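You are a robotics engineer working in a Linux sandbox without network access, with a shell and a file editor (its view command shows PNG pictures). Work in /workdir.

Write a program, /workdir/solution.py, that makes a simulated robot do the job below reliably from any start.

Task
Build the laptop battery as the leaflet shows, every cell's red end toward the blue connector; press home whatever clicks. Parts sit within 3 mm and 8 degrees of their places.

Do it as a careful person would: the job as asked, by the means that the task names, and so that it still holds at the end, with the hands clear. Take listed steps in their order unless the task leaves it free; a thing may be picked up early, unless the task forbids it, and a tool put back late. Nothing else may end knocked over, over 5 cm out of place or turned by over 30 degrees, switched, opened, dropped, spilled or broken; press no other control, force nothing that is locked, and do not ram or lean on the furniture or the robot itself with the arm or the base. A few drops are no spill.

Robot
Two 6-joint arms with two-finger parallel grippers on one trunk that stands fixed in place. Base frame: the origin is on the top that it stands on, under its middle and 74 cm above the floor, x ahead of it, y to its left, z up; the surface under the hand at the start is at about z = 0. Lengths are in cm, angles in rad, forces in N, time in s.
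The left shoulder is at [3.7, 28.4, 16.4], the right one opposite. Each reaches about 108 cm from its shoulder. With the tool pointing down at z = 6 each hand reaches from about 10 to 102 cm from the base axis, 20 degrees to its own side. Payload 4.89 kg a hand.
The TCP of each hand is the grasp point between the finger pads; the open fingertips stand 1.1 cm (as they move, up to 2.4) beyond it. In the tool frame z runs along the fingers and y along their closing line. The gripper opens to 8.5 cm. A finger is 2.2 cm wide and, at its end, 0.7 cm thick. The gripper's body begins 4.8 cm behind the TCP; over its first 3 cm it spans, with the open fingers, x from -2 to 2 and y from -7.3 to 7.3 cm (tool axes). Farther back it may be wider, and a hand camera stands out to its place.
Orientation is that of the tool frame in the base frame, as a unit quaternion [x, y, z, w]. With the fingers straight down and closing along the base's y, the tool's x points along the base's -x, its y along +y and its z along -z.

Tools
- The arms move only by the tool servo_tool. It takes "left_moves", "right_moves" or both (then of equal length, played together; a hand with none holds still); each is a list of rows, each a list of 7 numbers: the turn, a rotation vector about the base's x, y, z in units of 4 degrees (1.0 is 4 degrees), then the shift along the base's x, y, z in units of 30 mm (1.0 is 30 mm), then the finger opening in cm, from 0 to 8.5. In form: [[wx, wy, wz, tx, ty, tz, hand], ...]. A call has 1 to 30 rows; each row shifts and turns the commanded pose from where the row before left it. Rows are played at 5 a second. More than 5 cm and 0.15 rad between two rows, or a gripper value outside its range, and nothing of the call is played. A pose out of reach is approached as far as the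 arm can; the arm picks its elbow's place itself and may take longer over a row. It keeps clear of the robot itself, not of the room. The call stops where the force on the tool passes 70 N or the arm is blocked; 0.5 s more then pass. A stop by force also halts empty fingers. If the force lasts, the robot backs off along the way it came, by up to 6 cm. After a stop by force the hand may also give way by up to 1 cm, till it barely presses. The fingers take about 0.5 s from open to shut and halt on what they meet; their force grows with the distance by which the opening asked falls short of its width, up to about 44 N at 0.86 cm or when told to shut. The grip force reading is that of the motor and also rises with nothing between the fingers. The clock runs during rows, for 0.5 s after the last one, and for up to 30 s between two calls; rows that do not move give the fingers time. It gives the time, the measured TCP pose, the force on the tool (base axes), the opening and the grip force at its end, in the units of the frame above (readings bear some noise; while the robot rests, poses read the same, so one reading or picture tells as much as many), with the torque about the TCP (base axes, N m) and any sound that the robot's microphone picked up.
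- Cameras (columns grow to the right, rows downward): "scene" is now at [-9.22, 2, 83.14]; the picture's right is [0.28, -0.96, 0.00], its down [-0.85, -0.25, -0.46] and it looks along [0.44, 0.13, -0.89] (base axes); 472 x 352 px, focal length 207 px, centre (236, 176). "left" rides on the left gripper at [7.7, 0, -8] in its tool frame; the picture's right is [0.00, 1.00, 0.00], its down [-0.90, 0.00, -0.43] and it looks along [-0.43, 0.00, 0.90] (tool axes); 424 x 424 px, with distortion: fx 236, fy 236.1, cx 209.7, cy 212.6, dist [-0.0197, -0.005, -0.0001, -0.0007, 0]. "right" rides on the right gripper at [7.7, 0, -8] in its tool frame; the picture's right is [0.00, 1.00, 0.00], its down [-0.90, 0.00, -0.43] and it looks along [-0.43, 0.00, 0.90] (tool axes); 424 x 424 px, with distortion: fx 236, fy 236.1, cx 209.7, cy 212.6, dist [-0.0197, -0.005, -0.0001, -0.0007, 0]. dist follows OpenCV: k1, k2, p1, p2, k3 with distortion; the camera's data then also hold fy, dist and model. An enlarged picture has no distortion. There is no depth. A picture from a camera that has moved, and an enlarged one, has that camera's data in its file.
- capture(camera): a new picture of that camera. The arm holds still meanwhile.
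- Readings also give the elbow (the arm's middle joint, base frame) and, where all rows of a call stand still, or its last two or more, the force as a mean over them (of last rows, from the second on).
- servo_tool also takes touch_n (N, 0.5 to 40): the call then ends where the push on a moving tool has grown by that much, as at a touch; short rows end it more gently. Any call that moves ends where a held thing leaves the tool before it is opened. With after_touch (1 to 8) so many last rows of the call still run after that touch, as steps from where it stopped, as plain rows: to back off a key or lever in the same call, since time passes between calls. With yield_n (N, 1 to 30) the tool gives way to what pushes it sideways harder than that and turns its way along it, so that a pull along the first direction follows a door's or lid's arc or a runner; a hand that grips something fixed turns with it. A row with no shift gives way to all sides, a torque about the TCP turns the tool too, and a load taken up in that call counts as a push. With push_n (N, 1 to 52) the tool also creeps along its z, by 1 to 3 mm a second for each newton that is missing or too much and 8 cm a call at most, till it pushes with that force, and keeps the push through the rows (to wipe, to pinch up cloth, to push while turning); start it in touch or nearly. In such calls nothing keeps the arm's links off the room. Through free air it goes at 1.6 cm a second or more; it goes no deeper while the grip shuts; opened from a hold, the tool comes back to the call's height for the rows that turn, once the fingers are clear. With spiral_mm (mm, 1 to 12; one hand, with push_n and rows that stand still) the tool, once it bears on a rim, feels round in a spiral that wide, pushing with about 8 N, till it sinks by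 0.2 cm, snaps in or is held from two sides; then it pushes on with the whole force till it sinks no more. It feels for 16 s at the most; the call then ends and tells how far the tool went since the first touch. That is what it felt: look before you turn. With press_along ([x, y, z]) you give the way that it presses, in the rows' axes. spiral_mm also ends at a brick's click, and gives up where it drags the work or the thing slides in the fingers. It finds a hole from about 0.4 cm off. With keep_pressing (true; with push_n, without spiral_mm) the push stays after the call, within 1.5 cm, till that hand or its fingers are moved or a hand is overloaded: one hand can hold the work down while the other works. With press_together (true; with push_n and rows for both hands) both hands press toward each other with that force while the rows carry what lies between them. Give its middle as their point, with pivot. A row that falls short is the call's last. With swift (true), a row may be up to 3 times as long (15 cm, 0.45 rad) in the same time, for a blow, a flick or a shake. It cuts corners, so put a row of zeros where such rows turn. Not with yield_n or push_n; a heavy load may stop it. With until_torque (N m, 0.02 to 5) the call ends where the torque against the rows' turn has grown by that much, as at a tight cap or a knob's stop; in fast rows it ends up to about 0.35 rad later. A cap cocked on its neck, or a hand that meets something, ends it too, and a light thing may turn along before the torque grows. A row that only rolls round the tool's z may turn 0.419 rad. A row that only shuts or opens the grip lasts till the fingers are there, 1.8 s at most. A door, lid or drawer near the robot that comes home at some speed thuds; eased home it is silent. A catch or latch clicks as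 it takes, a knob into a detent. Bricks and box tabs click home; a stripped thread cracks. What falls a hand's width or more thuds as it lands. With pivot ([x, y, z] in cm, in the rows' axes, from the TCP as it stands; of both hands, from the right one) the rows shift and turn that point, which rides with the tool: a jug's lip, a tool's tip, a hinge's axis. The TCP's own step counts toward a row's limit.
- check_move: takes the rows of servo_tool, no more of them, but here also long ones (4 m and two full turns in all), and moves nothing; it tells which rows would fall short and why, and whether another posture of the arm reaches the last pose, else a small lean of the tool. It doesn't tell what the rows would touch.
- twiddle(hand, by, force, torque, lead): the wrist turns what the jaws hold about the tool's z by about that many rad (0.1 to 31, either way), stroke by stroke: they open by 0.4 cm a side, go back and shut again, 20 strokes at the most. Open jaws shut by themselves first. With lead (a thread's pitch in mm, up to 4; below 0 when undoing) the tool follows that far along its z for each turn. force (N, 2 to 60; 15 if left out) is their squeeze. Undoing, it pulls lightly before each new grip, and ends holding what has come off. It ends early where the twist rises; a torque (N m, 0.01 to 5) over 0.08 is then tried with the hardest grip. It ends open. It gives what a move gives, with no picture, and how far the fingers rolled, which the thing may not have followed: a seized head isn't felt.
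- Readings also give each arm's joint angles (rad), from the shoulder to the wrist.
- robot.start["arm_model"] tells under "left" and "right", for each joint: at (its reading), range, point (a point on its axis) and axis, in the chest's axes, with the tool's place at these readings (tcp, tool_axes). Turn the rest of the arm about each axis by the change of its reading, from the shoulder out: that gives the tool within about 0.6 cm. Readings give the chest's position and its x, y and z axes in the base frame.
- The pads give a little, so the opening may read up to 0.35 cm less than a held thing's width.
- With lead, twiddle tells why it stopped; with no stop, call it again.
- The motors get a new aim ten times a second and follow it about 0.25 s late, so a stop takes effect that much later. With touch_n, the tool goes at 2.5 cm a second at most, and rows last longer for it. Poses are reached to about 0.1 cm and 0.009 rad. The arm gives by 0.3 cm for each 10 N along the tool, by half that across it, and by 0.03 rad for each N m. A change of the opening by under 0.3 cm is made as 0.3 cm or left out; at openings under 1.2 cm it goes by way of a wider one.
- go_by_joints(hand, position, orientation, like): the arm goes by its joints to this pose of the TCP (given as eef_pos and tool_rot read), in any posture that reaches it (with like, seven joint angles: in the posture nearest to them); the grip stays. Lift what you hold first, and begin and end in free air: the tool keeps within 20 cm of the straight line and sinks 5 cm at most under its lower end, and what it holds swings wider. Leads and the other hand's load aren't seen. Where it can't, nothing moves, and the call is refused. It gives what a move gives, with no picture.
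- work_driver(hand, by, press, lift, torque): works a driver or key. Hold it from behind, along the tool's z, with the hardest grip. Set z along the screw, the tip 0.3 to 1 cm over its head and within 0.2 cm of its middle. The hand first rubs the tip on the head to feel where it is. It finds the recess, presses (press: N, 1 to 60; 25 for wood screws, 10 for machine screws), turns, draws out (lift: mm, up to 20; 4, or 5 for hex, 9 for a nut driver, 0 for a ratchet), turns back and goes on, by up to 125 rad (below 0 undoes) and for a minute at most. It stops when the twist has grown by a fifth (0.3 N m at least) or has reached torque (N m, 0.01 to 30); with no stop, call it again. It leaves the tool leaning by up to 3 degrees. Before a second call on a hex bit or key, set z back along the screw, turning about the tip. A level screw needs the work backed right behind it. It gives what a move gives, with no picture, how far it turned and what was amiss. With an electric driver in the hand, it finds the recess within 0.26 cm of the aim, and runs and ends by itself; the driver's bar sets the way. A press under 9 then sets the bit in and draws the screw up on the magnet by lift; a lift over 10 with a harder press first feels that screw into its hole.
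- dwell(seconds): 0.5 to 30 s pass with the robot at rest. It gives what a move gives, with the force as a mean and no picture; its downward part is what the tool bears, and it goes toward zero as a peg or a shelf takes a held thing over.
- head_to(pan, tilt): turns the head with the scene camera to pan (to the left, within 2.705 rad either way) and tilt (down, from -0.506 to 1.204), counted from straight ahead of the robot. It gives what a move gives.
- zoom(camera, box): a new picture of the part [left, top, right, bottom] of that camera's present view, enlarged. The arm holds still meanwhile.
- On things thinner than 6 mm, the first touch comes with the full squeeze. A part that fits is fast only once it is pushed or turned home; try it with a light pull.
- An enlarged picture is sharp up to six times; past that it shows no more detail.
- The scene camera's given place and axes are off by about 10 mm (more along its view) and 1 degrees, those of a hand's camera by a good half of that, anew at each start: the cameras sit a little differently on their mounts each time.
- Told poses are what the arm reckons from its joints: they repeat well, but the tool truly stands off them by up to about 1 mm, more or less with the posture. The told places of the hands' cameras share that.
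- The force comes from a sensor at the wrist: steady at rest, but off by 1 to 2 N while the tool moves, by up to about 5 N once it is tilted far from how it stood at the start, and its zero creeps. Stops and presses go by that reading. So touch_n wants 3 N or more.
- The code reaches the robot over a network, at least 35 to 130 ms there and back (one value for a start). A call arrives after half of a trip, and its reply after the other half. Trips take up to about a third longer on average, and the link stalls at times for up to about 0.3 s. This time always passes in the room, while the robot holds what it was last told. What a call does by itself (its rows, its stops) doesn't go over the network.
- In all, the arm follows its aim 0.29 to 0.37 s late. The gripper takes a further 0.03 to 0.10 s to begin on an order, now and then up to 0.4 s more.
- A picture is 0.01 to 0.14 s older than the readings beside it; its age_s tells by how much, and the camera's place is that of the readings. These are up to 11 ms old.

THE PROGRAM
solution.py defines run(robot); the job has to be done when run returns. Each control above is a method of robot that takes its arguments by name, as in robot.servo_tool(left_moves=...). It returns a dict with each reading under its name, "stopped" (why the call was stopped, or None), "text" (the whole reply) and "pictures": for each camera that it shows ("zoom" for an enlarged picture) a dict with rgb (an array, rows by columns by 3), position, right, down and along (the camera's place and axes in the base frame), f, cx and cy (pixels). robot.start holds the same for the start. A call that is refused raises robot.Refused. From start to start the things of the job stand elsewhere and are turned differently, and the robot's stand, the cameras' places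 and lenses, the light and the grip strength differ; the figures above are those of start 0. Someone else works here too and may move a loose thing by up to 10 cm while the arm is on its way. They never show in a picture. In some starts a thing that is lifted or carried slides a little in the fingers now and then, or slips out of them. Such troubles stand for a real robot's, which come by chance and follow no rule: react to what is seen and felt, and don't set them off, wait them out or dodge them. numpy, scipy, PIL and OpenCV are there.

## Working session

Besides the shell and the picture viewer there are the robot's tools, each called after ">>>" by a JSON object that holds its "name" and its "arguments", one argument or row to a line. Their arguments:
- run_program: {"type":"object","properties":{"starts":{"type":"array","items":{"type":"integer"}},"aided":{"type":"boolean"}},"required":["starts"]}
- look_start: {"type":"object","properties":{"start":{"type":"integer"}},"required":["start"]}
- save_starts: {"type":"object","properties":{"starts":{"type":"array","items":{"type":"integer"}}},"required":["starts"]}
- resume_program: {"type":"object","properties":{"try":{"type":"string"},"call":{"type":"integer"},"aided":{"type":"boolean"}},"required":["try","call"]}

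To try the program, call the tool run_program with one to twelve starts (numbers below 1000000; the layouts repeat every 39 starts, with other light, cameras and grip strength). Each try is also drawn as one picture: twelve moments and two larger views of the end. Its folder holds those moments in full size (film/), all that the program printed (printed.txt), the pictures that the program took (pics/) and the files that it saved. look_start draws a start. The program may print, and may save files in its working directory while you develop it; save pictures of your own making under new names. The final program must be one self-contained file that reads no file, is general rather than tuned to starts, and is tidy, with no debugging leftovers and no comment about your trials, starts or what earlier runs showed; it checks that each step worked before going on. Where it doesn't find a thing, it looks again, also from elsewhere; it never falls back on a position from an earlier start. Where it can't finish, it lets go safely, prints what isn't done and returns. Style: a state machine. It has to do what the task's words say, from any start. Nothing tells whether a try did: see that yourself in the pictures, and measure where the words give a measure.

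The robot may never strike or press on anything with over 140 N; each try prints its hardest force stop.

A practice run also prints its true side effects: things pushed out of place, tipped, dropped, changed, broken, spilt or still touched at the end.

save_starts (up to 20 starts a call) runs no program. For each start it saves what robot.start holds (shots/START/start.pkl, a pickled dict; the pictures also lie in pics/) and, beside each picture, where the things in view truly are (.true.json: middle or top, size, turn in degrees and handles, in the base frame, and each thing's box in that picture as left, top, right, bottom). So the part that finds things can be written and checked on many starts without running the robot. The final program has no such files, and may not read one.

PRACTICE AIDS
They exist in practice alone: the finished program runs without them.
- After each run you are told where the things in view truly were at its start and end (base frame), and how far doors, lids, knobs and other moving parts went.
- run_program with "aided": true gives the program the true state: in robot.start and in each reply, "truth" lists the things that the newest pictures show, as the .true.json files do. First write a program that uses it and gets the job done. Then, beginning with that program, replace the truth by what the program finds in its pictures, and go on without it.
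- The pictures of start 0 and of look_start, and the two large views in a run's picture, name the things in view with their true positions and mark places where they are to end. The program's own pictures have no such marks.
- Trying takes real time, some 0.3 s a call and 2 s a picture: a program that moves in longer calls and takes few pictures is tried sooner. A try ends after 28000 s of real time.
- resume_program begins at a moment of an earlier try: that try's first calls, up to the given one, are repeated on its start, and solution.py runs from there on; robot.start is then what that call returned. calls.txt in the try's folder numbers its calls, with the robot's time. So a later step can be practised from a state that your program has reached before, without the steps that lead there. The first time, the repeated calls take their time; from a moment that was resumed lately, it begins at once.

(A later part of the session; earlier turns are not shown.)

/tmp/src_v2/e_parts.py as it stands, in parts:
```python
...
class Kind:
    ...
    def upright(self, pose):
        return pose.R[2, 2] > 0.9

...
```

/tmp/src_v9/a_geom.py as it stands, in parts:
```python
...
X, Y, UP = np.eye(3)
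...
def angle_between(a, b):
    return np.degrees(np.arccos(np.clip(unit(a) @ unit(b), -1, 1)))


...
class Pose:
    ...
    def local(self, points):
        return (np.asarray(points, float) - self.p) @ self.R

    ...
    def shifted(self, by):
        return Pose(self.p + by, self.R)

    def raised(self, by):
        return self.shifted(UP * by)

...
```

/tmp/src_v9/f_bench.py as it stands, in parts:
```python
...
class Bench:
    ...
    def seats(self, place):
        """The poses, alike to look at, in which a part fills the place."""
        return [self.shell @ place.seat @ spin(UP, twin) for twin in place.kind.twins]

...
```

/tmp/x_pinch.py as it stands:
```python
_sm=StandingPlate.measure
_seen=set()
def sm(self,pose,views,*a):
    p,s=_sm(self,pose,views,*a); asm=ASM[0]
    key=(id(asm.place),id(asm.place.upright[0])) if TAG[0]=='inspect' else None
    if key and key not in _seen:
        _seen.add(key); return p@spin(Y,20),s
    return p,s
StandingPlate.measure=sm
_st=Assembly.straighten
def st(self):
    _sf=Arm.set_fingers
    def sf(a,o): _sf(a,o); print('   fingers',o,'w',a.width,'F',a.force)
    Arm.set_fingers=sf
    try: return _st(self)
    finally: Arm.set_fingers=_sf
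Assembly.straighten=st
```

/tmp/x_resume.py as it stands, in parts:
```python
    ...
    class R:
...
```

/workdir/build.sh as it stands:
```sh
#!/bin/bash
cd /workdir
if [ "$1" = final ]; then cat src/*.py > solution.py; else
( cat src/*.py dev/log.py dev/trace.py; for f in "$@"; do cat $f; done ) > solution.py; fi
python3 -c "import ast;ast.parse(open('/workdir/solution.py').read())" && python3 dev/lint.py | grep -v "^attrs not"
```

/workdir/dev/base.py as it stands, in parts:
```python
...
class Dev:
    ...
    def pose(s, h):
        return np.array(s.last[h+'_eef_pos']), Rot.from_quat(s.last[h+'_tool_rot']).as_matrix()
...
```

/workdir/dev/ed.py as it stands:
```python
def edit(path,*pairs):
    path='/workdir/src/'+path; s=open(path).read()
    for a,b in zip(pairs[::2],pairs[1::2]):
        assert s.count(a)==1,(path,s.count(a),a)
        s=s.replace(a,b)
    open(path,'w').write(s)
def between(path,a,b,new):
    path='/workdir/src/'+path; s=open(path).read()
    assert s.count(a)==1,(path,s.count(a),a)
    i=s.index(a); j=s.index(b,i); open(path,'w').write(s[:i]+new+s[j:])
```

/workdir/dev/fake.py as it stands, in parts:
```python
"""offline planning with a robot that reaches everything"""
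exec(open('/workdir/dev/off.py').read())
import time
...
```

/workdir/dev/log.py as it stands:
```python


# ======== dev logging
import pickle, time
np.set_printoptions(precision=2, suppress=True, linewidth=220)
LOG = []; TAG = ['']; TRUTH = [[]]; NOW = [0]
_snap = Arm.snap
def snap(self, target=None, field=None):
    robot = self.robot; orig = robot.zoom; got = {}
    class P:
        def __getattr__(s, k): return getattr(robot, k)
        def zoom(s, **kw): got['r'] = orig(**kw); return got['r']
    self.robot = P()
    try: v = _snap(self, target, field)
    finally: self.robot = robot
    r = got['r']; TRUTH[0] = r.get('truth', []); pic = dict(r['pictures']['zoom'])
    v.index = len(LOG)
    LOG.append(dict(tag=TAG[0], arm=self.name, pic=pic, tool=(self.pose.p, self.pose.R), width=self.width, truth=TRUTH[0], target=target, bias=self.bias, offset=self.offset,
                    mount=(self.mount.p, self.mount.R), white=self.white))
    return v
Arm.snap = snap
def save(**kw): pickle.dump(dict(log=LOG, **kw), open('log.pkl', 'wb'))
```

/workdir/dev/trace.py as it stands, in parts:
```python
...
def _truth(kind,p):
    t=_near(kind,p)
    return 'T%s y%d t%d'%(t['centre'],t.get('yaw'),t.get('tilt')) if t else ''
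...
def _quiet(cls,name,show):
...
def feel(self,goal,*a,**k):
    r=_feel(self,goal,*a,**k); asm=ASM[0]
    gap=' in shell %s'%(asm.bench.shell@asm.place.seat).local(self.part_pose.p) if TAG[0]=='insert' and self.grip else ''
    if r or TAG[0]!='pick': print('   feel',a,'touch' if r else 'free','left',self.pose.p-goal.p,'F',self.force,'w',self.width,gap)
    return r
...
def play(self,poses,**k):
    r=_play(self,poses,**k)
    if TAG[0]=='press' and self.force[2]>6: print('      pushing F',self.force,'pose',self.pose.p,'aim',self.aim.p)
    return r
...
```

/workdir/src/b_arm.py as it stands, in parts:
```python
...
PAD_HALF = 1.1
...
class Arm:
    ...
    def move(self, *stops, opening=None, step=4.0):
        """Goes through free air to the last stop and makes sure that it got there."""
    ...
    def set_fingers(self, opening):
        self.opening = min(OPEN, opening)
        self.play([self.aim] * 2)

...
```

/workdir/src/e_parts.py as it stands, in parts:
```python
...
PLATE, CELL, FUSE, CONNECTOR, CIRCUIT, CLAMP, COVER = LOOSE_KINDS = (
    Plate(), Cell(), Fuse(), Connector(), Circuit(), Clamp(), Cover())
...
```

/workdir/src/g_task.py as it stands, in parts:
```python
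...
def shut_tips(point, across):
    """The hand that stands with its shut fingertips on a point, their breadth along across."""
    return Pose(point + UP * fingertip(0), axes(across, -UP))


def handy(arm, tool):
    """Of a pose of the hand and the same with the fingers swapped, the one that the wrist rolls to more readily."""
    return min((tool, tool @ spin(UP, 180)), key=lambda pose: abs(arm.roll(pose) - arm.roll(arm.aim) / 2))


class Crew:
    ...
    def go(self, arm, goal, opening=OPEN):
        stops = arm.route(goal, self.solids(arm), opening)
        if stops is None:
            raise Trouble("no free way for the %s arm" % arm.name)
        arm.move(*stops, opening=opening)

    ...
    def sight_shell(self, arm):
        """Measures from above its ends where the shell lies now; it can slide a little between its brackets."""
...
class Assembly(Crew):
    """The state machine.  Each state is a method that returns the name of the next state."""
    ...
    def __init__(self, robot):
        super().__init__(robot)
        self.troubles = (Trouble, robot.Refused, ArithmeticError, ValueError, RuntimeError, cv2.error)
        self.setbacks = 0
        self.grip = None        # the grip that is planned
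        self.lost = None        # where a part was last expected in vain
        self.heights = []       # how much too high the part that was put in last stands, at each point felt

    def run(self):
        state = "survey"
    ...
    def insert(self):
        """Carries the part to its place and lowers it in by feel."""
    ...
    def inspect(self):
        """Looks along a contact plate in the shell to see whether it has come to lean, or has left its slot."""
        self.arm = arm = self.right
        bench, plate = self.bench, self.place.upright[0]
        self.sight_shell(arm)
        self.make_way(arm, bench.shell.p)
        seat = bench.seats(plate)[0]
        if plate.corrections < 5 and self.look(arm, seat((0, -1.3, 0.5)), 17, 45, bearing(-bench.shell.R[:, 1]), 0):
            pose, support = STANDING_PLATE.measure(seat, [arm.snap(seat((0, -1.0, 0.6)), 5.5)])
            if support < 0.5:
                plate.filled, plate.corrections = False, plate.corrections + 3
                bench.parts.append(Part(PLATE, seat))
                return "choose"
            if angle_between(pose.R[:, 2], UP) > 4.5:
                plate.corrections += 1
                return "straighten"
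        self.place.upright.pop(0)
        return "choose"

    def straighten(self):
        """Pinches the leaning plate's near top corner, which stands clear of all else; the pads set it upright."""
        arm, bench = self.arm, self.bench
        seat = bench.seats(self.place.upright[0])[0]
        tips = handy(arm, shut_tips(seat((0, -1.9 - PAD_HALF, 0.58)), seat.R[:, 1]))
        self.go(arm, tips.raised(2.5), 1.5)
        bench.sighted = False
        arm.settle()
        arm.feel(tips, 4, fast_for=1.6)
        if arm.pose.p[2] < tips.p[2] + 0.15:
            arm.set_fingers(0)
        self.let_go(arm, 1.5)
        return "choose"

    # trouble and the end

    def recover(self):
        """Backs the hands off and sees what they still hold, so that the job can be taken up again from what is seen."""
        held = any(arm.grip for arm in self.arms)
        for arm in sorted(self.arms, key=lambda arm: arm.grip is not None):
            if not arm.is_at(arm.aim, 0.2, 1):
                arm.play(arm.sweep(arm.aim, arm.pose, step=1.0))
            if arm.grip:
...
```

```bash
cd /workdir && cut -c1-200 runs/046_start166/trace.txt
```

```text
[inspect] t=1160 call=2 
   shell v2 [29.94 10.73  1.01] y-89.94 d[0.01 0.02] 
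   standing act plate v[4] #9 sup 0.67 [29.7  21.95  2.13] y-89.8 t2.8 R2[ 0.05 -0.    1.  ] T[29.7, 21.8, 2.1] y-90 t0
[straighten] t=1167 call=14 
   feel (4,) free left [ 0.   -0.03  0.06] F [-1.  -0.6 -0.2] w 1.51 
   fingers 0 w 0.0 F [-1.7 -0.4  4.7]
   fingers 1.5 w 1.48 F [-0.6 -0.4  0. ]
[inspect] t=1179 call=21 
   shell v5 [29.92 10.71  1.01] y-89.90 d[ 0.02 -0.01] 
   standing act plate v[7] #19 sup 0.72 [29.69 21.9   2.15] y-90.4 t3.5 R2[ 0.06 -0.    1.  ] T[29.7, 21.8, 2.1] y-90 t0
[inspect] t=1186 call=32 
   standing act plate v[8] #28 sup 0.88 [29.69 15.15  2.14] y-90.1 t5.8 R2[ 0.1  -0.    0.99] T[29.7, 15.0, 2.1] y-90 t7
[straighten] t=1187 call=35 
   feel (4,) free left [-0.02 -0.04  0.05] F [-0.7 -0.6 -0.1] w 1.51 
   !! stopped in row 2 (right hand): the held thing left the tool; the commanded pose is now the measured one t=1198.0 [26.68 15.04  5.36]
straighten: the part slipped out of the fingers
[recover] t=1198 call=43 
   feel (20,) free left [-0.01 -0.01  0.  ] F [-0.3  0.2 -0.5] w 0.59 
[inspect] t=1202 call=45 
   shell v9 [29.95 10.74  1.01] y-90.11 d[-0.03  0.03] 
   standing act plate v[11] #38 sup 0.90 [29.72 15.13  2.13] y-89.7 t5.5 R2[ 0.1 -0.   1. ] T[29.7, 15.0, 2.1] y-90 t7
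[straighten] t=1208 call=54 
   feel (4,) free left [0.01 0.   0.  ] F [-0.9  0.3  0.8] w 1.43 
   fingers 0 w 0.11 F [-1.1  0.1  1.1]
   fingers 1.5 w 1.48 F [-1.1  0.3  0.5]
[inspect] t=1220 call=63 
   shell v12 [29.93 10.7   1.01] y-90.08 d[ 0.04 -0.01] 
   standing act plate v[14] #48 sup 0.84 [29.71 15.09  2.13] y-90.2 t1.5 R2[ 0.03 -0.    1.  ] T[29.7, 15.0, 2.1] y-90 t0
[inspect] t=1226 call=72 
   standing act plate v[15] #57 sup 0.89 [29.69  8.14  2.13] y-89.1 t0.4 R2[0.01 0.   1.  ] T[29.7, 8.0, 2.1] y-89 t0
[straighten] t=1228 call=75 
   feel (4,) free left [ 0.03  0.03 -0.05] F [ 0.  -0.4  0.2] w 1.48 
   fingers 0 w 0.17 F [-0.2 -0.2  0.2]
   fingers 1.5 w 1.48 F [-0.1 -0.6  0.4]
[inspect] t=1238 call=82 
   shell v16 [29.93 10.73  1.01] y-90.01 d[-0.03 -0.  ] 
   standing act plate v[18] #67 sup 0.87 [29.69  8.09  2.12] y-89.9 t0.2 R2[ 0. -0.  1.] T[29.7, 8.0, 2.1] y-90 t0
[inspect] t=1245 call=91 
   standing act plate v[19] #76 sup 0.84 [29.7   1.24  2.12] y-89.5 t0.8 R2[ 0.01 -0.    1.  ] T[29.7, 1.2, 2.1] y-90 t0
[straighten] t=1246 call=94 
   feel (4,) free left [-0.02 -0.03  0.08] F [-1.1 -0.8 -0.7] w 1.51 
   fingers 0 w 0.0 F [-1.1 -0.4  3.8]
   fingers 1.5 w 1.48 F [-0.8 -0.9  0.1]
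[inspect] t=1258 call=102 
   shell v20 [29.93 10.73  1.01] y-90.01 d[0. 0.] 
   standing act plate v[22] #86 sup 0.82 [29.69  1.44  2.11] y-90.1 t10.5 R2[ 0.18 -0.    0.98] T[29.7, 1.3, 2.1] y-90 t11
[straighten] t=1265 call=111 
   feel (4,) free left [-0.02  0.01  0.04] F [-0.6 -0.2 -0.4] w 1.51 
   fingers 0 w 0.0 F [-0.4  0.4  5. ]
   fingers 1.5 w 1.48 F [-0.3  0.  -0.2]
[inspect] t=1278 call=120 
   shell v23 [29.91 10.74  1.01] y-89.94 d[-0.01 -0.02] 
   standing act plate v[25] #96 sup 0.82 [29.68  1.43  2.11] y-90.1 t10.2 R2[ 0.18 -0.    0.98] T[29.7, 1.3, 2.1] y-90 t11
[straighten] t=1284 call=129 
   feel (4,) free left [0.03 0.01 0.04] F [-1.  -0.2  0.6] w 1.51 
   fingers 0 w 0.0 F [-0.2 -1.3  4.8]
   fingers 1.5 w 1.48 F [ 0.2 -1.3 -0.3]
[inspect] t=1298 call=139 
   shell v26 [29.93 10.75  1.01] y-89.97 d[-0.01  0.01] 
   standing act plate v[28] #106 sup 0.85 [29.7   1.18  2.11] y-90.4 t7.9 R2[-0.14 -0.    0.99] T[29.7, 1.1, 2.1] y-90 t9
[straighten] t=1305 call=148 
   feel (4,) free left [0.08 0.06 0.09] F [-0.3 -1.2 -0.8] w 1.48 
   fingers 0 w 0.03 F [-0.3 -1.6  0.1]
   fingers 1.5 w 1.48 F [-0.1 -1.2 -1. ]
[inspect] t=1321 call=160 
   shell v29 [29.94 10.71  1.01] y-89.90 d[0.04 0.01] 
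   standing act plate v[31] #116 sup 0.80 [29.71  1.43  2.11] y-90.5 t1.4 R2[-0.02 -0.    1.  ] T[29.7, 1.3, 2.1] y-90 t0
[examine] t=1329 call=171 upper shell [0. 0.]
   recognise per shell v[32, 33] #144 sup 0.82 [39.55 10.62  1.86] y-90.0 t0.0 R2[-0. -0.  1.] 
   take_in v32 {}
   plan right fit cost 0.0 open 7.00 roll 44 z[-0.  0. -1.] 1.0s
[pick] t=1334 call=178 
   #145 per shell v[34] sup 0.84 [39.58 10.62  1.85] y-90.0 t0.0 d[ 0.04  0.   -0.  ] w[-0.  0. -0.] 
   #146 per shell v[34] sup 0.31 [39.57 22.24  1.85] y-89.9 t0.4 d[ 0.38  0.03 -0.01] w[-0.   0.3  0. ] 
   #147 per shell v[34] sup 0.31 [39.57 21.55  1.85] y-89.9 t0.4 d[ 0.07  0.03 -0.01] w[-0.   0.4  0. ] 
   #148 per shell v[34] sup 0.34 [39.57 20.25  1.83] y-89.9 t0.0 d[ 0.37  0.03 -0.03] w[-0. -0.  0.] 
   #149 per shell v[34] sup 0.37 [39.58 19.48  1.85] y-89.9 t0.5 d[ 0.14  0.03 -0.01] w[-0.   0.4  0. ] 
   #150 per shell v[34] sup 0.38 [39.58 18.87  1.85] y-89.9 t0.3 d[-0.25  0.03 -0.01] w[-0.   0.3  0. ] 
   #151 per shell v[34] sup 0.38 [39.58 17.8   1.84] y-90.0 t0.2 d[-0.18  0.03 -0.01] w[-0.   0.2  0. ] 
   #152 per shell v[34] sup 0.42 [39.58 16.75  1.84] y-90.0 t0.1 d[-0.13  0.03 -0.02] w[-0.   0.1  0. ] 
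   #153 per shell v[34] sup 0.43 [39.58 15.71  1.84] y-90.0 t0.1 d[-0.09  0.03 -0.01] w[-0.   0.1  0. ] 
   #154 per shell v[34] sup 0.46 [39.58 14.88  1.84] y-90.0 t0.0 d[-0.26  0.03 -0.02] w[-0.  0.  0.] 
   #155 per shell v[34] sup 0.54 [39.58 13.48  1.84] y-90.0 t0.0 d[ 0.14  0.03 -0.02] w[-0. -0. -0.] 
   #156 per shell v[34] sup 0.55 [39.58 12.71  1.84] y-90.0 t0.1 d[-0.09  0.03 -0.02] w[-0.  -0.1 -0. ] 
   #157 per shell v[34] sup 0.84 [39.58 10.63  1.84] y-90.0 t0.1 d[ 0.99  0.03 -0.02] w[-0.  -0.1 -0. ] 
   #158 per shell v[34] sup 0.84 [39.58 10.63  1.84] y-90.0 t0.1 d[-0.01  0.03 -0.02] w[-0.  -0.1 -0. ] 
   #159 per shell v[34] sup 0.84 [39.58 10.63  1.84] y-90.0 t0.1 d[-1.    0.03 -0.02] w[-0.  -0.1 -0. ] 
   #160 per shell v[34] sup 0.60 [39.58  8.35  1.84] y-90.0 t0.1 d[ 0.27  0.03 -0.02] w[-0.  -0.1 -0. ] 
   #161 per shell v[34] sup 0.58 [39.58  7.46  1.83] y-90.0 t0.0 d[ 0.16  0.03 -0.02] w[-0. -0. -0.] 
   #162 per shell v[34] sup 0.56 [39.58  6.41  1.83] y-90.0 t0.1 d[ 0.21  0.03 -0.02] w[-0.  -0.1 -0. ] 
   #163 per shell v[34] sup 0.51 [39.58  5.28  1.84] y-90.0 t0.2 d[ 0.35  0.03 -0.02] w[-0.  -0.2 -0. ] 
   #164 per shell v[34] sup 0.50 [39.58  4.79  1.84] y-90.0 t0.1 d[-0.17  0.03 -0.01] w[-0.  -0.2 -0. ] 
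   #165 per shell v[34] sup 0.46 [39.58  3.84  1.84] y-90.0 t0.2 d[-0.22  0.03 -0.02] w[-0.  -0.2 -0. ] 
   #166 per shell v[34] sup 0.46 [39.58  2.84  1.84] y-90.0 t0.2 d[-0.22  0.03 -0.02] w[-0.  -0.2 -0. ] 
   #167 per shell v[34] sup 0.43 [39.58  1.46  1.84] y-90.0 t0.2 d[ 0.16  0.03 -0.01] w[-0.  -0.2 -0.1] 
   #168 per shell v[34] sup 0.41 [39.58  1.02  1.84] y-90.0 t0.2 d[-0.4   0.03 -0.01] w[-0.  -0.2 -0. ] 
   #169 per shell v[34] sup 0.34 [39.58 -0.3   1.84] y-90.0 t0.2 d[-0.08  0.03 -0.01] w[-0.  -0.2 -0.1] 
   #170 per shell v[34] sup 0.27 [39.57 -1.13  1.85] y-90.1 t0.2 d[-0.25  0.02 -0.01] w[-0.  -0.2 -0.1] 
   take w 5.60 (5.60) F [-0.8 -1.3  0.7]
[insert] t=1348 call=185 
   #171 per shell v[35] sup 0.90 [29.96 10.7   5.83] y-90.2 t0.2 d[-0.01 -0.01  0.03] w[-0.  -0.3  0.3] 
   #172 per shell v[35] sup 0.91 [29.96 10.71  5.81] y-90.2 t0.2 d[-0.02 -0.01  0.04] w[-0.  -0.3  0.3] 
   #173 per shell v[35] sup 0.34 [29.95 22.68  5.81] y-89.8 t0.3 d[ 0.01  0.04 -0.01] w[-0.   0.5  0. ] 
   #174 per shell v[35] sup 0.37 [29.96 21.94  5.81] y-89.8 t0.3 d[-0.25  0.04 -0.01] w[-0.   0.4  0. ] 
   #175 per shell v[35] sup 0.36 [29.97 20.51  5.82] y-89.8 t0.3 d[ 0.19  0.05 -0.01] w[-0.   0.4  0. ] 
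   #176 per shell v[35] sup 0.41 [29.97 19.48  5.82] y-89.9 t0.3 d[ 0.21  0.05 -0.01] w[-0.   0.4 -0.1] 
   #177 per shell v[35] sup 0.43 [29.97 18.4   5.82] y-90.0 t0.4 d[ 0.29  0.05 -0.01] w[-0.   0.5 -0.2] 
   #178 per shell v[35] sup 0.46 [29.97 17.35  5.82] y-90.1 t0.4 d[ 0.34  0.04 -0.01] w[-0.   0.5 -0.2] 
   #179 per shell v[35] sup 0.46 [29.97 16.42  5.82] y-90.1 t0.3 d[ 0.27  0.04 -0.02] w[-0.   0.4 -0.3] 
   #180 per shell v[35] sup 0.48 [29.97 15.82  5.82] y-90.1 t0.3 d[-0.13  0.04 -0.02] w[-0.   0.4 -0.3] 
   #181 per shell v[35] sup 0.58 [29.97 14.39  5.82] y-90.2 t0.3 d[ 0.3   0.04 -0.02] w[-0.   0.4 -0.3] 
   #182 per shell v[35] sup 0.59 [29.97 13.81  5.82] y-90.2 t0.3 d[-0.12  0.03 -0.02] w[-0.   0.4 -0.3] 
   #183 per shell v[35] sup 0.62 [29.97 12.61  5.82] y-90.2 t0.3 d[ 0.08  0.03 -0.03] w[-0.   0.4 -0.3] 
   #184 per shell v[35] sup 0.91 [29.96 10.71  5.81] y-90.2 t0.2 d[ 0.98  0.02 -0.04] w[-0.   0.3 -0.3] 
   #185 per shell v[35] sup 0.91 [29.96 10.71  5.81] y-90.2 t0.2 d[-0.02  0.02 -0.04] w[-0.   0.3 -0.3] 
   #186 per shell v[35] sup 0.91 [29.96 10.71  5.81] y-90.2 t0.2 d[-1.02  0.02 -0.04] w[-0.   0.3 -0.3] 
   #187 per shell v[35] sup 0.73 [29.95  8.44  5.81] y-90.2 t0.2 d[ 0.25  0.   -0.05] w[-0.   0.2 -0.3] 
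   #188 per shell v[35] sup 0.67 [29.95  7.1   5.81] y-90.2 t0.2 d[ 0.59 -0.01 -0.06] w[-0.   0.1 -0.3] 
   #189 per shell v[35] sup 0.67 [29.95  6.5   5.81] y-90.2 t0.2 d[ 0.19 -0.01 -0.06] w[-0.   0.1 -0.3] 
   #190 per shell v[35] sup 0.65 [29.95  5.77  5.81] y-90.2 t0.2 d[-0.08 -0.01 -0.05] w[-0.   0.1 -0.3] 
   #191 per shell v[35] sup 0.67 [29.95  4.75  5.82] y-90.1 t0.2 d[-0.06 -0.02 -0.05] w[-0.   0.  -0.3] 
   #192 per shell v[35] sup 0.63 [29.95  3.12  5.83] y-90.1 t0.4 d[ 0.58 -0.02 -0.04] w[-0.  -0.2 -0.3] 
   #193 per shell v[35] sup 0.63 [29.94  2.3   5.84] y-90.1 t0.5 d[ 0.39 -0.03 -0.04] w[-0.  -0.3 -0.2] 
   #194 per shell v[35] sup 0.59 [29.94  1.17  5.85] y-90.0 t0.6 d[ 0.52 -0.03 -0.03] w[-0.  -0.4 -0.2] 
   #195 per shell v[35] sup 0.60 [29.94  1.08  5.85] y-90.0 t0.5 d[-0.38 -0.03 -0.03] w[-0.  -0.3 -0.2] 
   #196 per shell v[35] sup 0.55 [29.95 -0.48  5.86] y-90.0 t0.6 d[ 0.17 -0.03 -0.02] w[-0.  -0.4 -0.1] 
   #197 per shell v[35] sup 0.53 [29.95 -1.02  5.87] y-90.0 t0.6 d[-0.29 -0.03 -0.02] w[-0.  -0.4 -0.1] 
   feel (8,) touch left [0.01 0.03 0.54] F [-1.2 -0.8  0.2] w 5.6  in shell [-0.02  0.    0.12]
[press] t=1362 call=194 
   feel (5,) touch left [ 0.04 -0.01  0.78] F [-0.3 -1.   1.2] w 0.0 
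      pushing F [-2.3 -1.2 11.7] pose [29.99 10.69  6.12] aim [29.96 10.64  5.66]
      pushing F [-0.8 -1.4 16. ] pose [29.96 10.7   6.09] aim [29.91 10.61  5.41]
      pushing F [-1.7 -2.3 20.6] pose [29.96 10.71  6.08] aim [29.9  10.58  5.16]
      pushing F [-3.  -4.3 27.6] pose [29.96 10.72  6.06] aim [29.86 10.54  4.91]
   !! heard: snap t=1372.2 [29.93 10.65  5.96]
      pushing F [-1.4 -3.2 30.4] pose [29.93 10.65  5.96] aim [29.8  10.45  4.66]
   push snaps 1 F [-0.1 -0.6  0.3] dz -0.04
   feel (5,) touch left [0.   0.04 0.65] F [-1.  -1.5  0.5] w 0.0 
   feel (5,) touch left [-0.04 -0.04  0.65] F [-0.4 -0.6  1.6] w 0.0 
   feel (5,) touch left [0.04 0.04 0.65] F [-1.4 -1.1  1.3] w 0.0 
   heights [-0.05 -0.05 -0.05] snapped True
[check] t=1393 call=215 
[leave] t=1393 call=215 
The battery is built.
```

```bash
cd /workdir && python3 - <<'E'
import sys; sys.path.insert(0,'/workdir/dev')
from ed import edit
edit('g_task.py','''        """Pinches the leaning plate's near top corner, which stands clear of all else; the pads set it upright."""''',
'''        """Sets a leaning plate upright: shuts the pads to just its thickness round its near top corner, which stands clear."""''',
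'''        if arm.pose.p[2] < tips.p[2] + 0.15:
            arm.set_fingers(0)
''','''        if arm.pose.p[2] < tips.p[2] + 0.15:
            arm.set_fingers(PLATE.size[0] + 0.06)
''')
E
cat >> dev/trace.py <<'E'
_quiet(Kind,'astray',lambda s,r,a:r and print('   ASTRAY',s.name,a[0].local(r.p),_truth(s,r.p)))
E
cat >> /tmp/x_pinch.py <<'E'
ROUND=[0]
def after(asm,name,r):
    if name=='inspect' and r=='choose' and not asm.place.upright and ROUND[0]<2:
        ROUND[0]+=1; _seen.clear(); asm.place.upright=asm.bench.places[:4]
        for p in asm.place.upright: p.corrections=0
    return 'end' if name=='choose' and r=='examine' else r
E
./build.sh /tmp/x_resume.py /tmp/x_pinch.py
```

```text
unused globals []
attrs never used []
lines 2549 longest 145
```

>>> {"name": "resume_program", "arguments": {
  "try": "045_start166",
  "call": 906,
  "aided": true
}}

```text
start 166: the program ran to its end; ended at 1483 s after 333 calls; force stops 0; side effects: none; picture: runs/047_start166/film.png
truly, at the start (base frame, cm): green battery cell middle [42.6, 42.6, 1.9], turned -122.0 degrees; cell clamp middle [31.5, -17.9, 2.0], turned -86.0 degrees; connector block middle [36.0, -8.3, 1.6], turned 85.0 degrees; thermal fuse middle [45.3, -17.5, 0.4], turned -139.0 degrees; upper battery shell middle [39.5, 10.5, 1.8], turned -90.0 degrees; battery leaflet middle [57.7, 1.2, 13.3], turned -90.0 degrees
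truly, at the end (base frame, cm): contact plate middle [29.7, 21.9, 2.1], turned -90.0 degrees; contact plate middle [29.7, 15.0, 2.1], turned -90.0 degrees; contact plate middle [29.7, 8.2, 2.1], turned -90.0 degrees; contact plate middle [29.7, 1.3, 2.1], turned -90.0 degrees; green battery cell middle [28.6, 4.8, 2.1], turned -90.0 degrees; green battery cell middle [30.8, 4.8, 2.1], turned -90.0 degrees; green battery cell middle [28.6, 11.6, 2.1], turned -90.0 degrees; green battery cell middle [30.8, 18.3, 2.1], turned -90.0 degrees; green battery cell middle [28.6, 18.4, 2.1], turned -90.0 degrees; green battery cell middle [30.7, 11.6, 2.1], turned -90.0 degrees; protection board middle [32.3, 11.5, 2.2], turned -90.0 degrees; cell clamp middle [29.6, 16.4, 3.2], turned -90.0 degrees; cell clamp middle [29.6, 9.5, 3.2], turned -90.0 degrees; cell clamp middle [29.6, 2.6, 3.2], turned -90.0 degrees; connector block middle [30.5, -0.3, 2.5], turned 90.0 degrees; thermal fuse middle [28.3, -0.3, 2.4], turned 90.0 degrees
real 310 s | 0 seen, off: [] | 2 notes: straighten: the part slipped out of the fingers | Not done: upper shell at (0.0, 0.0) cm from the shell's middle
```

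```bash
cd /workdir && grep -v "shell v\|^\[\|fingers 1.5" runs/047_start166/trace.txt | cut -c1-200
```

```text
   standing act plate v[4] #9 sup 0.66 [29.66 21.93  2.11] y-90.1 t2.6 R2[ 0.04 -0.    1.  ] T[29.7, 21.8, 2.1] y-90 t0
   feel (4,) free left [ 0.  -0.   0.1] F [-0.5  0.   0.1] w 1.51 
   fingers 0.18 w 0.2 F [-0.6  0.1  0.1]
   standing act plate v[7] #19 sup 0.66 [29.67 21.93  2.13] y-90.4 t0.8 R2[ 0.01 -0.    1.  ] T[29.7, 21.9, 2.1] y-90 t0
   standing act plate v[8] #28 sup 0.88 [29.69 15.14  2.14] y-90.1 t6.8 R2[ 0.12 -0.    0.99] T[29.7, 15.0, 2.1] y-90 t8
   feel (4,) free left [ 0.01 -0.02  0.09] F [-0.5 -0.2  0. ] w 1.51 
   fingers 0.18 w 0.25 F [-0.3 -0.3 -0.1]
   standing act plate v[11] #38 sup 0.84 [29.69 15.02  2.15] y-90.2 t2.7 R2[-0.05 -0.    1.  ] T[29.7, 14.9, 2.1] y-90 t1
   standing act plate v[12] #47 sup 0.87 [29.69  8.16  2.14] y-89.0 t1.0 R2[-0.02 -0.    1.  ] T[29.7, 8.0, 2.1] y-89 t0
   feel (4,) free left [ 0.05 -0.02  0.01] F [-1.8 -0.2 -0.4] w 1.51 
   fingers 0.18 w 0.25 F [-1.3 -0.1 -0.5]
   standing act plate v[15] #57 sup 0.85 [29.68  8.1   2.12] y-90.3 t0.0 R2[-0. -0.  1.] T[29.7, 8.0, 2.1] y-91 t0
   standing act plate v[16] #66 sup 0.83 [29.7   1.24  2.12] y-89.6 t1.0 R2[ 0.02 -0.    1.  ] T[29.7, 1.2, 2.1] y-90 t0
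   feel (4,) free left [-0.03  0.    0.05] F [-0.5  0.1  0.4] w 1.48 
   !! stopped in row 2 (right hand): the held thing left the tool; the commanded pose is now the measured one t=1239.0 [26.7   1.29  5.35]
straighten: the part slipped out of the fingers
   feel (20,) free left [-0.01 -0.01  0.  ] F [-1.5 -0.5  0.6] w 0.81 
   standing act plate v[19] #76 sup 0.84 [29.68  1.43  2.1 ] y-90.5 t8.8 R2[ 0.15 -0.    0.99] T[29.7, 1.3, 2.1] y-90 t11
   feel (4,) free left [-0.03 -0.01 -0.07] F [-1.  -0.2 -0.1] w 1.51 
   fingers 0.18 w 0.25 F [-1.  -0.5 -0.1]
   standing act plate v[22] #86 sup 0.84 [29.68  1.42  2.11] y-90.3 t9.3 R2[ 0.16 -0.    0.99] T[29.7, 1.3, 2.1] y-90 t11
   feel (4,) free left [0.02 0.02 0.01] F [-0.5 -0.3  1.1] w 1.43 
   fingers 0.18 w 0.11 F [-0.1 -0.2  1.4]
   standing act plate v[25] #96 sup 0.79 [29.69  1.31  2.13] y-90.0 t1.4 R2[ 0.02 -0.    1.  ] T[29.7, 1.2, 2.1] y-90 t0
   standing act plate v[26] #105 sup 0.67 [29.71 21.92  2.13] y-90.3 t3.1 R2[ 0.05 -0.    1.  ] T[29.7, 21.9, 2.1] y-90 t0
   feel (4,) free left [ 0.03 -0.05 -0.06] F [-0.9 -1.1  0.6] w 1.43 
   fingers 0.18 w 0.17 F [-0.9 -1.   0.7]
   standing act plate v[29] #115 sup 0.63 [29.7  21.98  2.14] y-90.1 t0.9 R2[ 0.02 -0.    1.  ] T[29.7, 21.9, 2.1] y-90 t0
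   standing act plate v[30] #124 sup 0.86 [29.69 15.14  2.15] y-90.0 t1.8 R2[-0.03  0.    1.  ] T[29.7, 15.0, 2.1] y-90 t0
   feel (4,) free left [-0.01 -0.01 -0.02] F [-0.4 -1.7  0.2] w 1.48 
   fingers 0.18 w 0.17 F [-0.4 -2.  -0.1]
   standing act plate v[33] #134 sup 0.85 [29.71 15.12  2.14] y-89.9 t0.3 R2[ 0.01 -0.    1.  ] T[29.7, 15.0, 2.1] y-90 t0
   standing act plate v[34] #143 sup 0.81 [29.71  8.2   2.15] y-90.0 t4.7 R2[ 0.08 -0.    1.  ] T[29.7, 8.2, 2.1] y-90 t0
   feel (4,) free left [ 0.04  0.   -0.03] F [-1.6 -0.8  0.3] w 1.51 
   fingers 0.18 w 0.28 F [-1.2 -0.9  0.4]
   standing act plate v[37] #153 sup 0.88 [29.7   8.27  2.15] y-89.6 t1.0 R2[-0.02 -0.    1.  ] T[29.7, 8.2, 2.1] y-90 t0
   standing act plate v[38] #162 sup 0.76 [29.67  1.3   2.11] y-90.2 t2.3 R2[ 0.04 -0.    1.  ] T[29.7, 1.2, 2.1] y-90 t0
   feel (4,) free left [ 0.   -0.02 -0.02] F [-0.6 -0.7  0.6] w 1.43 
   fingers 0.18 w 0.0 F [-1.1 -1.1  6.4]
   standing act plate v[41] #172 sup 0.82 [29.68  1.19  2.12] y-90.0 t12.9 R2[-0.22 -0.    0.97] T[29.7, 1.1, 2.1] y-90 t14
   feel (4,) free left [-0.02  0.02  0.05] F [-0.9 -1.2 -0.3] w 1.51 
   fingers 0.18 w 0.0 F [-1.2 -1.1  3.1]
   standing act plate v[44] #182 sup 0.78 [29.69  1.37  2.12] y-90.1 t1.9 R2[ 0.03 -0.    1.  ] T[29.7, 1.3, 2.1] y-90 t0
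   standing act plate v[45] #191 sup 0.64 [29.69 21.97  2.11] y-90.2 t1.5 R2[ 0.03 -0.    1.  ] T[29.7, 21.9, 2.1] y-90 t0
   feel (4,) free left [0.05 0.05 0.05] F [-0.2 -0.8  0.8] w 1.43 
   fingers 0.18 w 0.08 F [-0.5 -0.9  2.4]
   standing act plate v[48] #201 sup 0.62 [29.69 21.96  2.12] y-90.4 t0.1 R2[ 0. -0.  1.] T[29.7, 21.9, 2.1] y-90 t0
   standing act plate v[49] #210 sup 0.86 [29.7  15.14  2.13] y-90.4 t3.7 R2[-0.06 -0.    1.  ] T[29.7, 15.0, 2.1] y-91 t1
   feel (4,) free left [0.06 0.02 0.03] F [-0.7 -0.9 -0.5] w 1.51 
   fingers 0.18 w 0.25 F [-0.9 -1.1 -0.3]
   standing act plate v[52] #220 sup 0.88 [29.71 15.07  2.13] y-90.1 t1.7 R2[-0.03 -0.    1.  ] T[29.7, 15.0, 2.1] y-90 t2
   standing act plate v[53] #229 sup 0.84 [29.7   8.21  2.13] y-89.6 t1.5 R2[ 0.03 -0.    1.  ] T[29.7, 8.2, 2.1] y-90 t0
   feel (4,) free left [-0.02  0.01  0.06] F [-0.5 -1.  -0.2] w 1.51 
   fingers 0.18 w 0.0 F [-1.8 -1.9  5. ]
   standing act plate v[56] #239 sup 0.86 [29.68  8.32  2.13] y-90.1 t2.9 R2[ 0.05 -0.    1.  ] T[29.7, 8.2, 2.1] y-90 t5
   standing act plate v[57] #248 sup 0.80 [29.67  1.41  2.12] y-90.3 t2.2 R2[-0.04 -0.    1.  ] T[29.7, 1.3, 2.1] y-90 t0
   feel (4,) free left [ 0.   -0.01 -0.03] F [-0.7 -0.7 -0.3] w 1.43 
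   fingers 0.18 w 0.17 F [-1.  -0.9 -0.3]
   standing act plate v[60] #258 sup 0.77 [29.69  1.45  2.12] y-90.4 t1.8 R2[-0.03 -0.    1.  ] T[29.7, 1.3, 2.1] y-90 t0
Not done: upper shell at (0.0, 0.0) cm from the shell's middle
```

```bash
cd /workdir && python3 - <<'E'
import sys; sys.path.insert(0,'/workdir/dev')
from ed import edit,between
between('g_task.py','    def straighten(self):','    # trouble and the end','''    def straighten(self):
        """Sets the open fingers astride the leaning plate's near top corner, which stands clear, and pushes it upright."""
        arm, bench = self.arm, self.bench
        seat = bench.seats(self.place.upright[0])[0]
        tips = handy(arm, shut_tips(seat((0, -1.9 - PAD_HALF, 0.58)), seat.R[:, 1]))
        self.go(arm, tips.raised(2.5), 1.5)
        bench.sighted = False
        arm.feel(tips, 4, fast_for=1.6)
        if arm.pose.p[2] < tips.p[2] + 0.15:
            pushed = tips.shifted(-np.sign(self.lean) * arm.width / 2 * seat.R[:, 0])
            arm.feel(pushed, 4, step=0.08)
            arm.move(tips, step=0.15)
        arm.move(tips.raised(2.5), step=0.7)
        return "choose"

''')
edit('g_task.py','''            if angle_between(pose.R[:, 2], UP) > 4.5:
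''','''            self.lean = np.degrees(np.arcsin(pose.R[:, 2] @ seat.R[:, 0]))
            if abs(self.lean) > 4.5:
''','''        self.heights = []       # how much too high the part that was put in last stands, at each point felt
''','''        self.heights = []       # how much too high the part that was put in last stands, at each point felt
        self.lean = 0.0         # of the plate that was inspected last, toward the connector
''')
E
cat > /tmp/x_pinch.py <<'E'
_seen=set(); ROUND=[0]
_ins=Assembly.inspect
def ins(self):
    plate=self.place.upright[0]
    if id(plate) not in _seen:
        _seen.add(id(plate)); self.arm=arm=self.right; self.sight_shell(arm)
        seat=self.bench.seats(plate)[0]; side=(1,-1)[ROUND[0]%2]
        tips = handy(arm, shut_tips(seat((0, -1.9 - PAD_HALF, 0.58)), seat.R[:, 1]))
        self.go(arm, tips.raised(2.5), 1.5); arm.feel(tips, 4, fast_for=1.6)
        arm.feel(tips.shifted(side*(arm.width/2+0.33)*seat.R[:,0]),4,step=0.1); arm.move(tips,step=0.2); arm.move(tips.raised(2.5),step=0.7)
        self.bench.sighted=False; print('   TIPPED',side,plate.seat.p[0])
    return _ins(self)
Assembly.inspect=ins
def after(asm,name,r):
    if name=='inspect' and r=='choose' and not asm.place.upright and ROUND[0]<3:
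        ROUND[0]+=1; _seen.clear(); asm.place.upright=asm.bench.places[:4]
        for p in asm.place.upright: p.corrections=0
    return 'end' if name=='choose' and r=='examine' else r
E
./build.sh /tmp/x_resume.py /tmp/x_pinch.py
```

```text
unused globals []
attrs never used []
lines 2552 longest 145
```

>>> {"name": "resume_program", "arguments": {
  "try": "045_start166",
  "call": 906,
  "aided": true
}}

```text
start 166: the program ran to its end; ended at 1793 s after 542 calls; force stops 0; side effects: none; picture: runs/048_start166/film.png
truly, at the start (base frame, cm): green battery cell middle [42.6, 42.6, 1.9], turned -122.0 degrees; cell clamp middle [31.5, -17.9, 2.0], turned -86.0 degrees; connector block middle [36.0, -8.3, 1.6], turned 85.0 degrees; thermal fuse middle [45.3, -17.5, 0.4], turned -139.0 degrees; upper battery shell middle [39.5, 10.5, 1.8], turned -90.0 degrees; battery leaflet middle [57.7, 1.2, 13.3], turned -90.0 degrees
truly, at the end (base frame, cm): contact plate middle [29.6, 21.9, 2.1], turned -90.0 degrees; contact plate middle [29.6, 15.0, 2.1], turned -90.0 degrees; contact plate middle [29.6, 8.2, 2.1], turned -90.0 degrees; contact plate middle [29.6, 1.2, 2.1], turned -90.0 degrees; green battery cell middle [28.6, 4.8, 2.1], turned -90.0 degrees; green battery cell middle [30.8, 4.7, 2.1], turned -90.0 degrees; green battery cell middle [28.6, 11.6, 2.1], turned -90.0 degrees; green battery cell middle [30.8, 18.5, 2.1], turned -90.0 degrees; green battery cell middle [28.6, 18.5, 2.1], turned -90.0 degrees; green battery cell middle [30.7, 11.6, 2.1], turned -90.0 degrees; protection board middle [32.2, 11.4, 2.2], turned -90.0 degrees; cell clamp middle [29.6, 16.4, 3.2], turned -90.0 degrees; cell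 clamp middle [29.6, 9.5, 3.2], turned -90.0 degrees; cell clamp middle [29.6, 2.6, 3.2], turned -90.0 degrees; connector block middle [30.5, -0.3, 2.5], turned 90.0 degrees; thermal fuse middle [28.3, -0.3, 2.4], turned 90.0 degrees
real 664 s | 0 seen, off: [] | 1 notes: Not done: upper shell at (0.0, 0.0) cm from the shell's middle
```

```bash
cd /workdir && grep -v "shell v\|^\[\|free left" runs/048_start166/trace.txt | cut -c1-200
```

```text
   TIPPED 1 -11.175
   standing act plate v[6] #10 sup 0.81 [29.69 21.8   2.16] y-89.3 t7.3 R2[-0.13 -0.01  0.99] T[29.7, 21.7, 2.1] y-89 t10
   standing act plate v[9] #20 sup 0.63 [29.71 21.98  2.13] y-90.1 t0.5 R2[-0.01 -0.    1.  ] T[29.7, 21.8, 2.1] y-90 t0
   TIPPED 1 -4.315
   standing act plate v[12] #30 sup 0.89 [29.7  14.93  2.13] y-89.2 t9.4 R2[-0.16 -0.    0.99] T[29.7, 14.8, 2.1] y-89 t10
   standing act plate v[15] #40 sup 0.85 [29.7  14.96  2.13] y-90.8 t0.7 R2[ 0.01 -0.    1.  ] T[29.7, 14.9, 2.1] y-91 t0
   TIPPED 1 2.545
   standing act plate v[18] #50 sup 0.88 [29.7   8.08  2.13] y-89.3 t8.9 R2[-0.16 -0.    0.99] T[29.7, 8.0, 2.1] y-89 t10
   standing act plate v[21] #60 sup 0.83 [29.7   8.16  2.14] y-90.7 t3.0 R2[-0.05  0.    1.  ] T[29.7, 8.0, 2.1] y-91 t0
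   TIPPED 1 9.405
   standing act plate v[24] #70 sup 0.81 [29.69  1.16  2.12] y-90.1 t12.7 R2[-0.22 -0.    0.98] T[29.7, 1.1, 2.1] y-90 t14
   standing act plate v[27] #80 sup 0.89 [29.68  1.33  2.13] y-90.0 t3.6 R2[-0.06 -0.    1.  ] T[29.7, 1.2, 2.1] y-90 t4
   TIPPED -1 -11.175
   standing act plate v[30] #90 sup 0.91 [29.69 22.02  2.12] y-90.2 t8.0 R2[ 0.14 -0.    0.99] T[29.7, 21.9, 2.1] y-90 t9
   standing act plate v[33] #100 sup 0.78 [29.68 21.86  2.11] y-89.2 t0.5 R2[-0.01 -0.    1.  ] T[29.7, 21.8, 2.1] y-90 t0
   TIPPED -1 -4.315
   standing act plate v[36] #110 sup 0.90 [29.7  15.14  2.11] y-90.8 t8.5 R2[ 0.15 -0.    0.99] T[29.6, 15.0, 2.1] y-91 t10
   standing act plate v[39] #120 sup 0.84 [29.69 15.01  2.12] y-90.6 t2.7 R2[-0.05 -0.    1.  ] T[29.6, 14.9, 2.1] y-91 t0
   TIPPED -1 2.545
   standing act plate v[42] #130 sup 0.86 [29.68  8.29  2.11] y-90.8 t8.9 R2[ 0.16 -0.    0.99] T[29.7, 8.2, 2.1] y-91 t10
   standing act plate v[45] #140 sup 0.91 [29.69  8.2   2.12] y-88.4 t0.1 R2[ 0. -0.  1.] T[29.7, 8.1, 2.1] y-88 t0
   TIPPED -1 9.405
   standing act plate v[48] #150 sup 0.86 [29.7   1.45  2.1 ] y-90.9 t8.8 R2[ 0.15 -0.    0.99] T[29.7, 1.3, 2.1] y-91 t10
   standing act plate v[51] #160 sup 0.80 [29.69  1.33  2.12] y-90.0 t3.8 R2[-0.07 -0.    1.  ] T[29.7, 1.2, 2.1] y-90 t0
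   TIPPED 1 -11.175
   standing act plate v[54] #170 sup 0.81 [29.68 21.74  2.13] y-89.4 t6.5 R2[-0.11 -0.    0.99] T[29.7, 21.6, 2.1] y-89 t10
   standing act plate v[57] #180 sup 0.62 [29.64 21.86  2.1 ] y-90.3 t3.2 R2[ 0.06 -0.    1.  ] T[29.6, 21.8, 2.1] y-90 t0
   TIPPED 1 -4.315
   standing act plate v[60] #190 sup 0.89 [29.7  14.87  2.1 ] y-89.2 t10.0 R2[-0.17 -0.    0.98] T[29.7, 14.8, 2.1] y-89 t10
   standing act plate v[63] #200 sup 0.86 [29.69 15.03  2.12] y-91.3 t3.5 R2[ 0.06 -0.    1.  ] T[29.7, 14.9, 2.1] y-91 t5
   TIPPED 1 2.545
   standing act plate v[66] #210 sup 0.89 [29.68  8.03  2.11] y-89.2 t9.5 R2[-0.17 -0.    0.99] T[29.7, 7.9, 2.1] y-89 t10
   standing act plate v[69] #220 sup 0.84 [29.67  8.05  2.11] y-90.9 t7.4 R2[ 0.13 -0.    0.99] T[29.6, 8.0, 2.1] y-91 t3
   standing act plate v[72] #230 sup 0.83 [29.68  8.09  2.11] y-90.3 t3.4 R2[-0.06 -0.    1.  ] T[29.6, 8.0, 2.1] y-90 t0
   TIPPED 1 9.405
   standing act plate v[75] #240 sup 0.83 [29.69  1.1   2.12] y-90.0 t12.4 R2[-0.21 -0.    0.98] T[29.7, 1.0, 2.1] y-90 t14
   standing act plate v[78] #250 sup 0.84 [29.7   1.23  2.12] y-91.5 t1.4 R2[-0.02 -0.    1.  ] T[29.7, 1.1, 2.1] y-91 t0
   TIPPED -1 -11.175
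   standing act plate v[81] #260 sup 0.85 [29.69 22.01  2.13] y-90.0 t12.7 R2[ 0.22 -0.    0.98] T[29.7, 21.8, 2.1] y-90 t14
   standing act plate v[84] #270 sup 0.77 [29.65 21.81  2.1 ] y-89.1 t2.4 R2[-0.04 -0.    1.  ] T[29.6, 21.7, 2.1] y-89 t5
   feel (4,) touch left [ 0.03 -0.09 -0.05] F [ 0.3 -2.9 -0.3] w 1.51 
   TIPPED -1 -4.315
   standing act plate v[87] #280 sup 0.88 [29.68 15.14  2.12] y-90.8 t8.6 R2[ 0.15 -0.    0.99] T[29.6, 15.0, 2.1] y-91 t10
   standing act plate v[90] #290 sup 0.88 [29.66 14.95  2.09] y-90.1 t0.1 R2[ 0. -0.  1.] T[29.6, 14.9, 2.1] y-90 t0
   TIPPED -1 2.545
   standing act plate v[93] #300 sup 0.86 [29.66  8.26  2.11] y-90.9 t8.7 R2[ 0.15 -0.    0.99] T[29.6, 8.1, 2.1] y-91 t10
   standing act plate v[96] #310 sup 0.86 [29.66  8.15  2.09] y-89.6 t0.7 R2[ 0.01 -0.    1.  ] T[29.6, 8.0, 2.1] y-90 t0
   TIPPED -1 9.405
   standing act plate v[99] #320 sup 0.81 [29.7   1.41  2.1 ] y-91.0 t8.9 R2[ 0.16 -0.    0.99] T[29.6, 1.3, 2.1] y-91 t10
   standing act plate v[102] #330 sup 0.77 [29.68  1.23  2.1 ] y-90.2 t1.2 R2[ 0.02 -0.    1.  ] T[29.6, 1.2, 2.1] y-90 t0
Not done: upper shell at (0.0, 0.0) cm from the shell's middle
```

```bash
cd /workdir && sed -i "s/if TAG\[0\]=='press' and self.force\[2\]>6: print/if TAG[0]=='press' and self.force[2]>25: print/" dev/trace.py && ./build.sh
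```

```text
unused globals []
attrs never used []
lines 2552 longest 145
```

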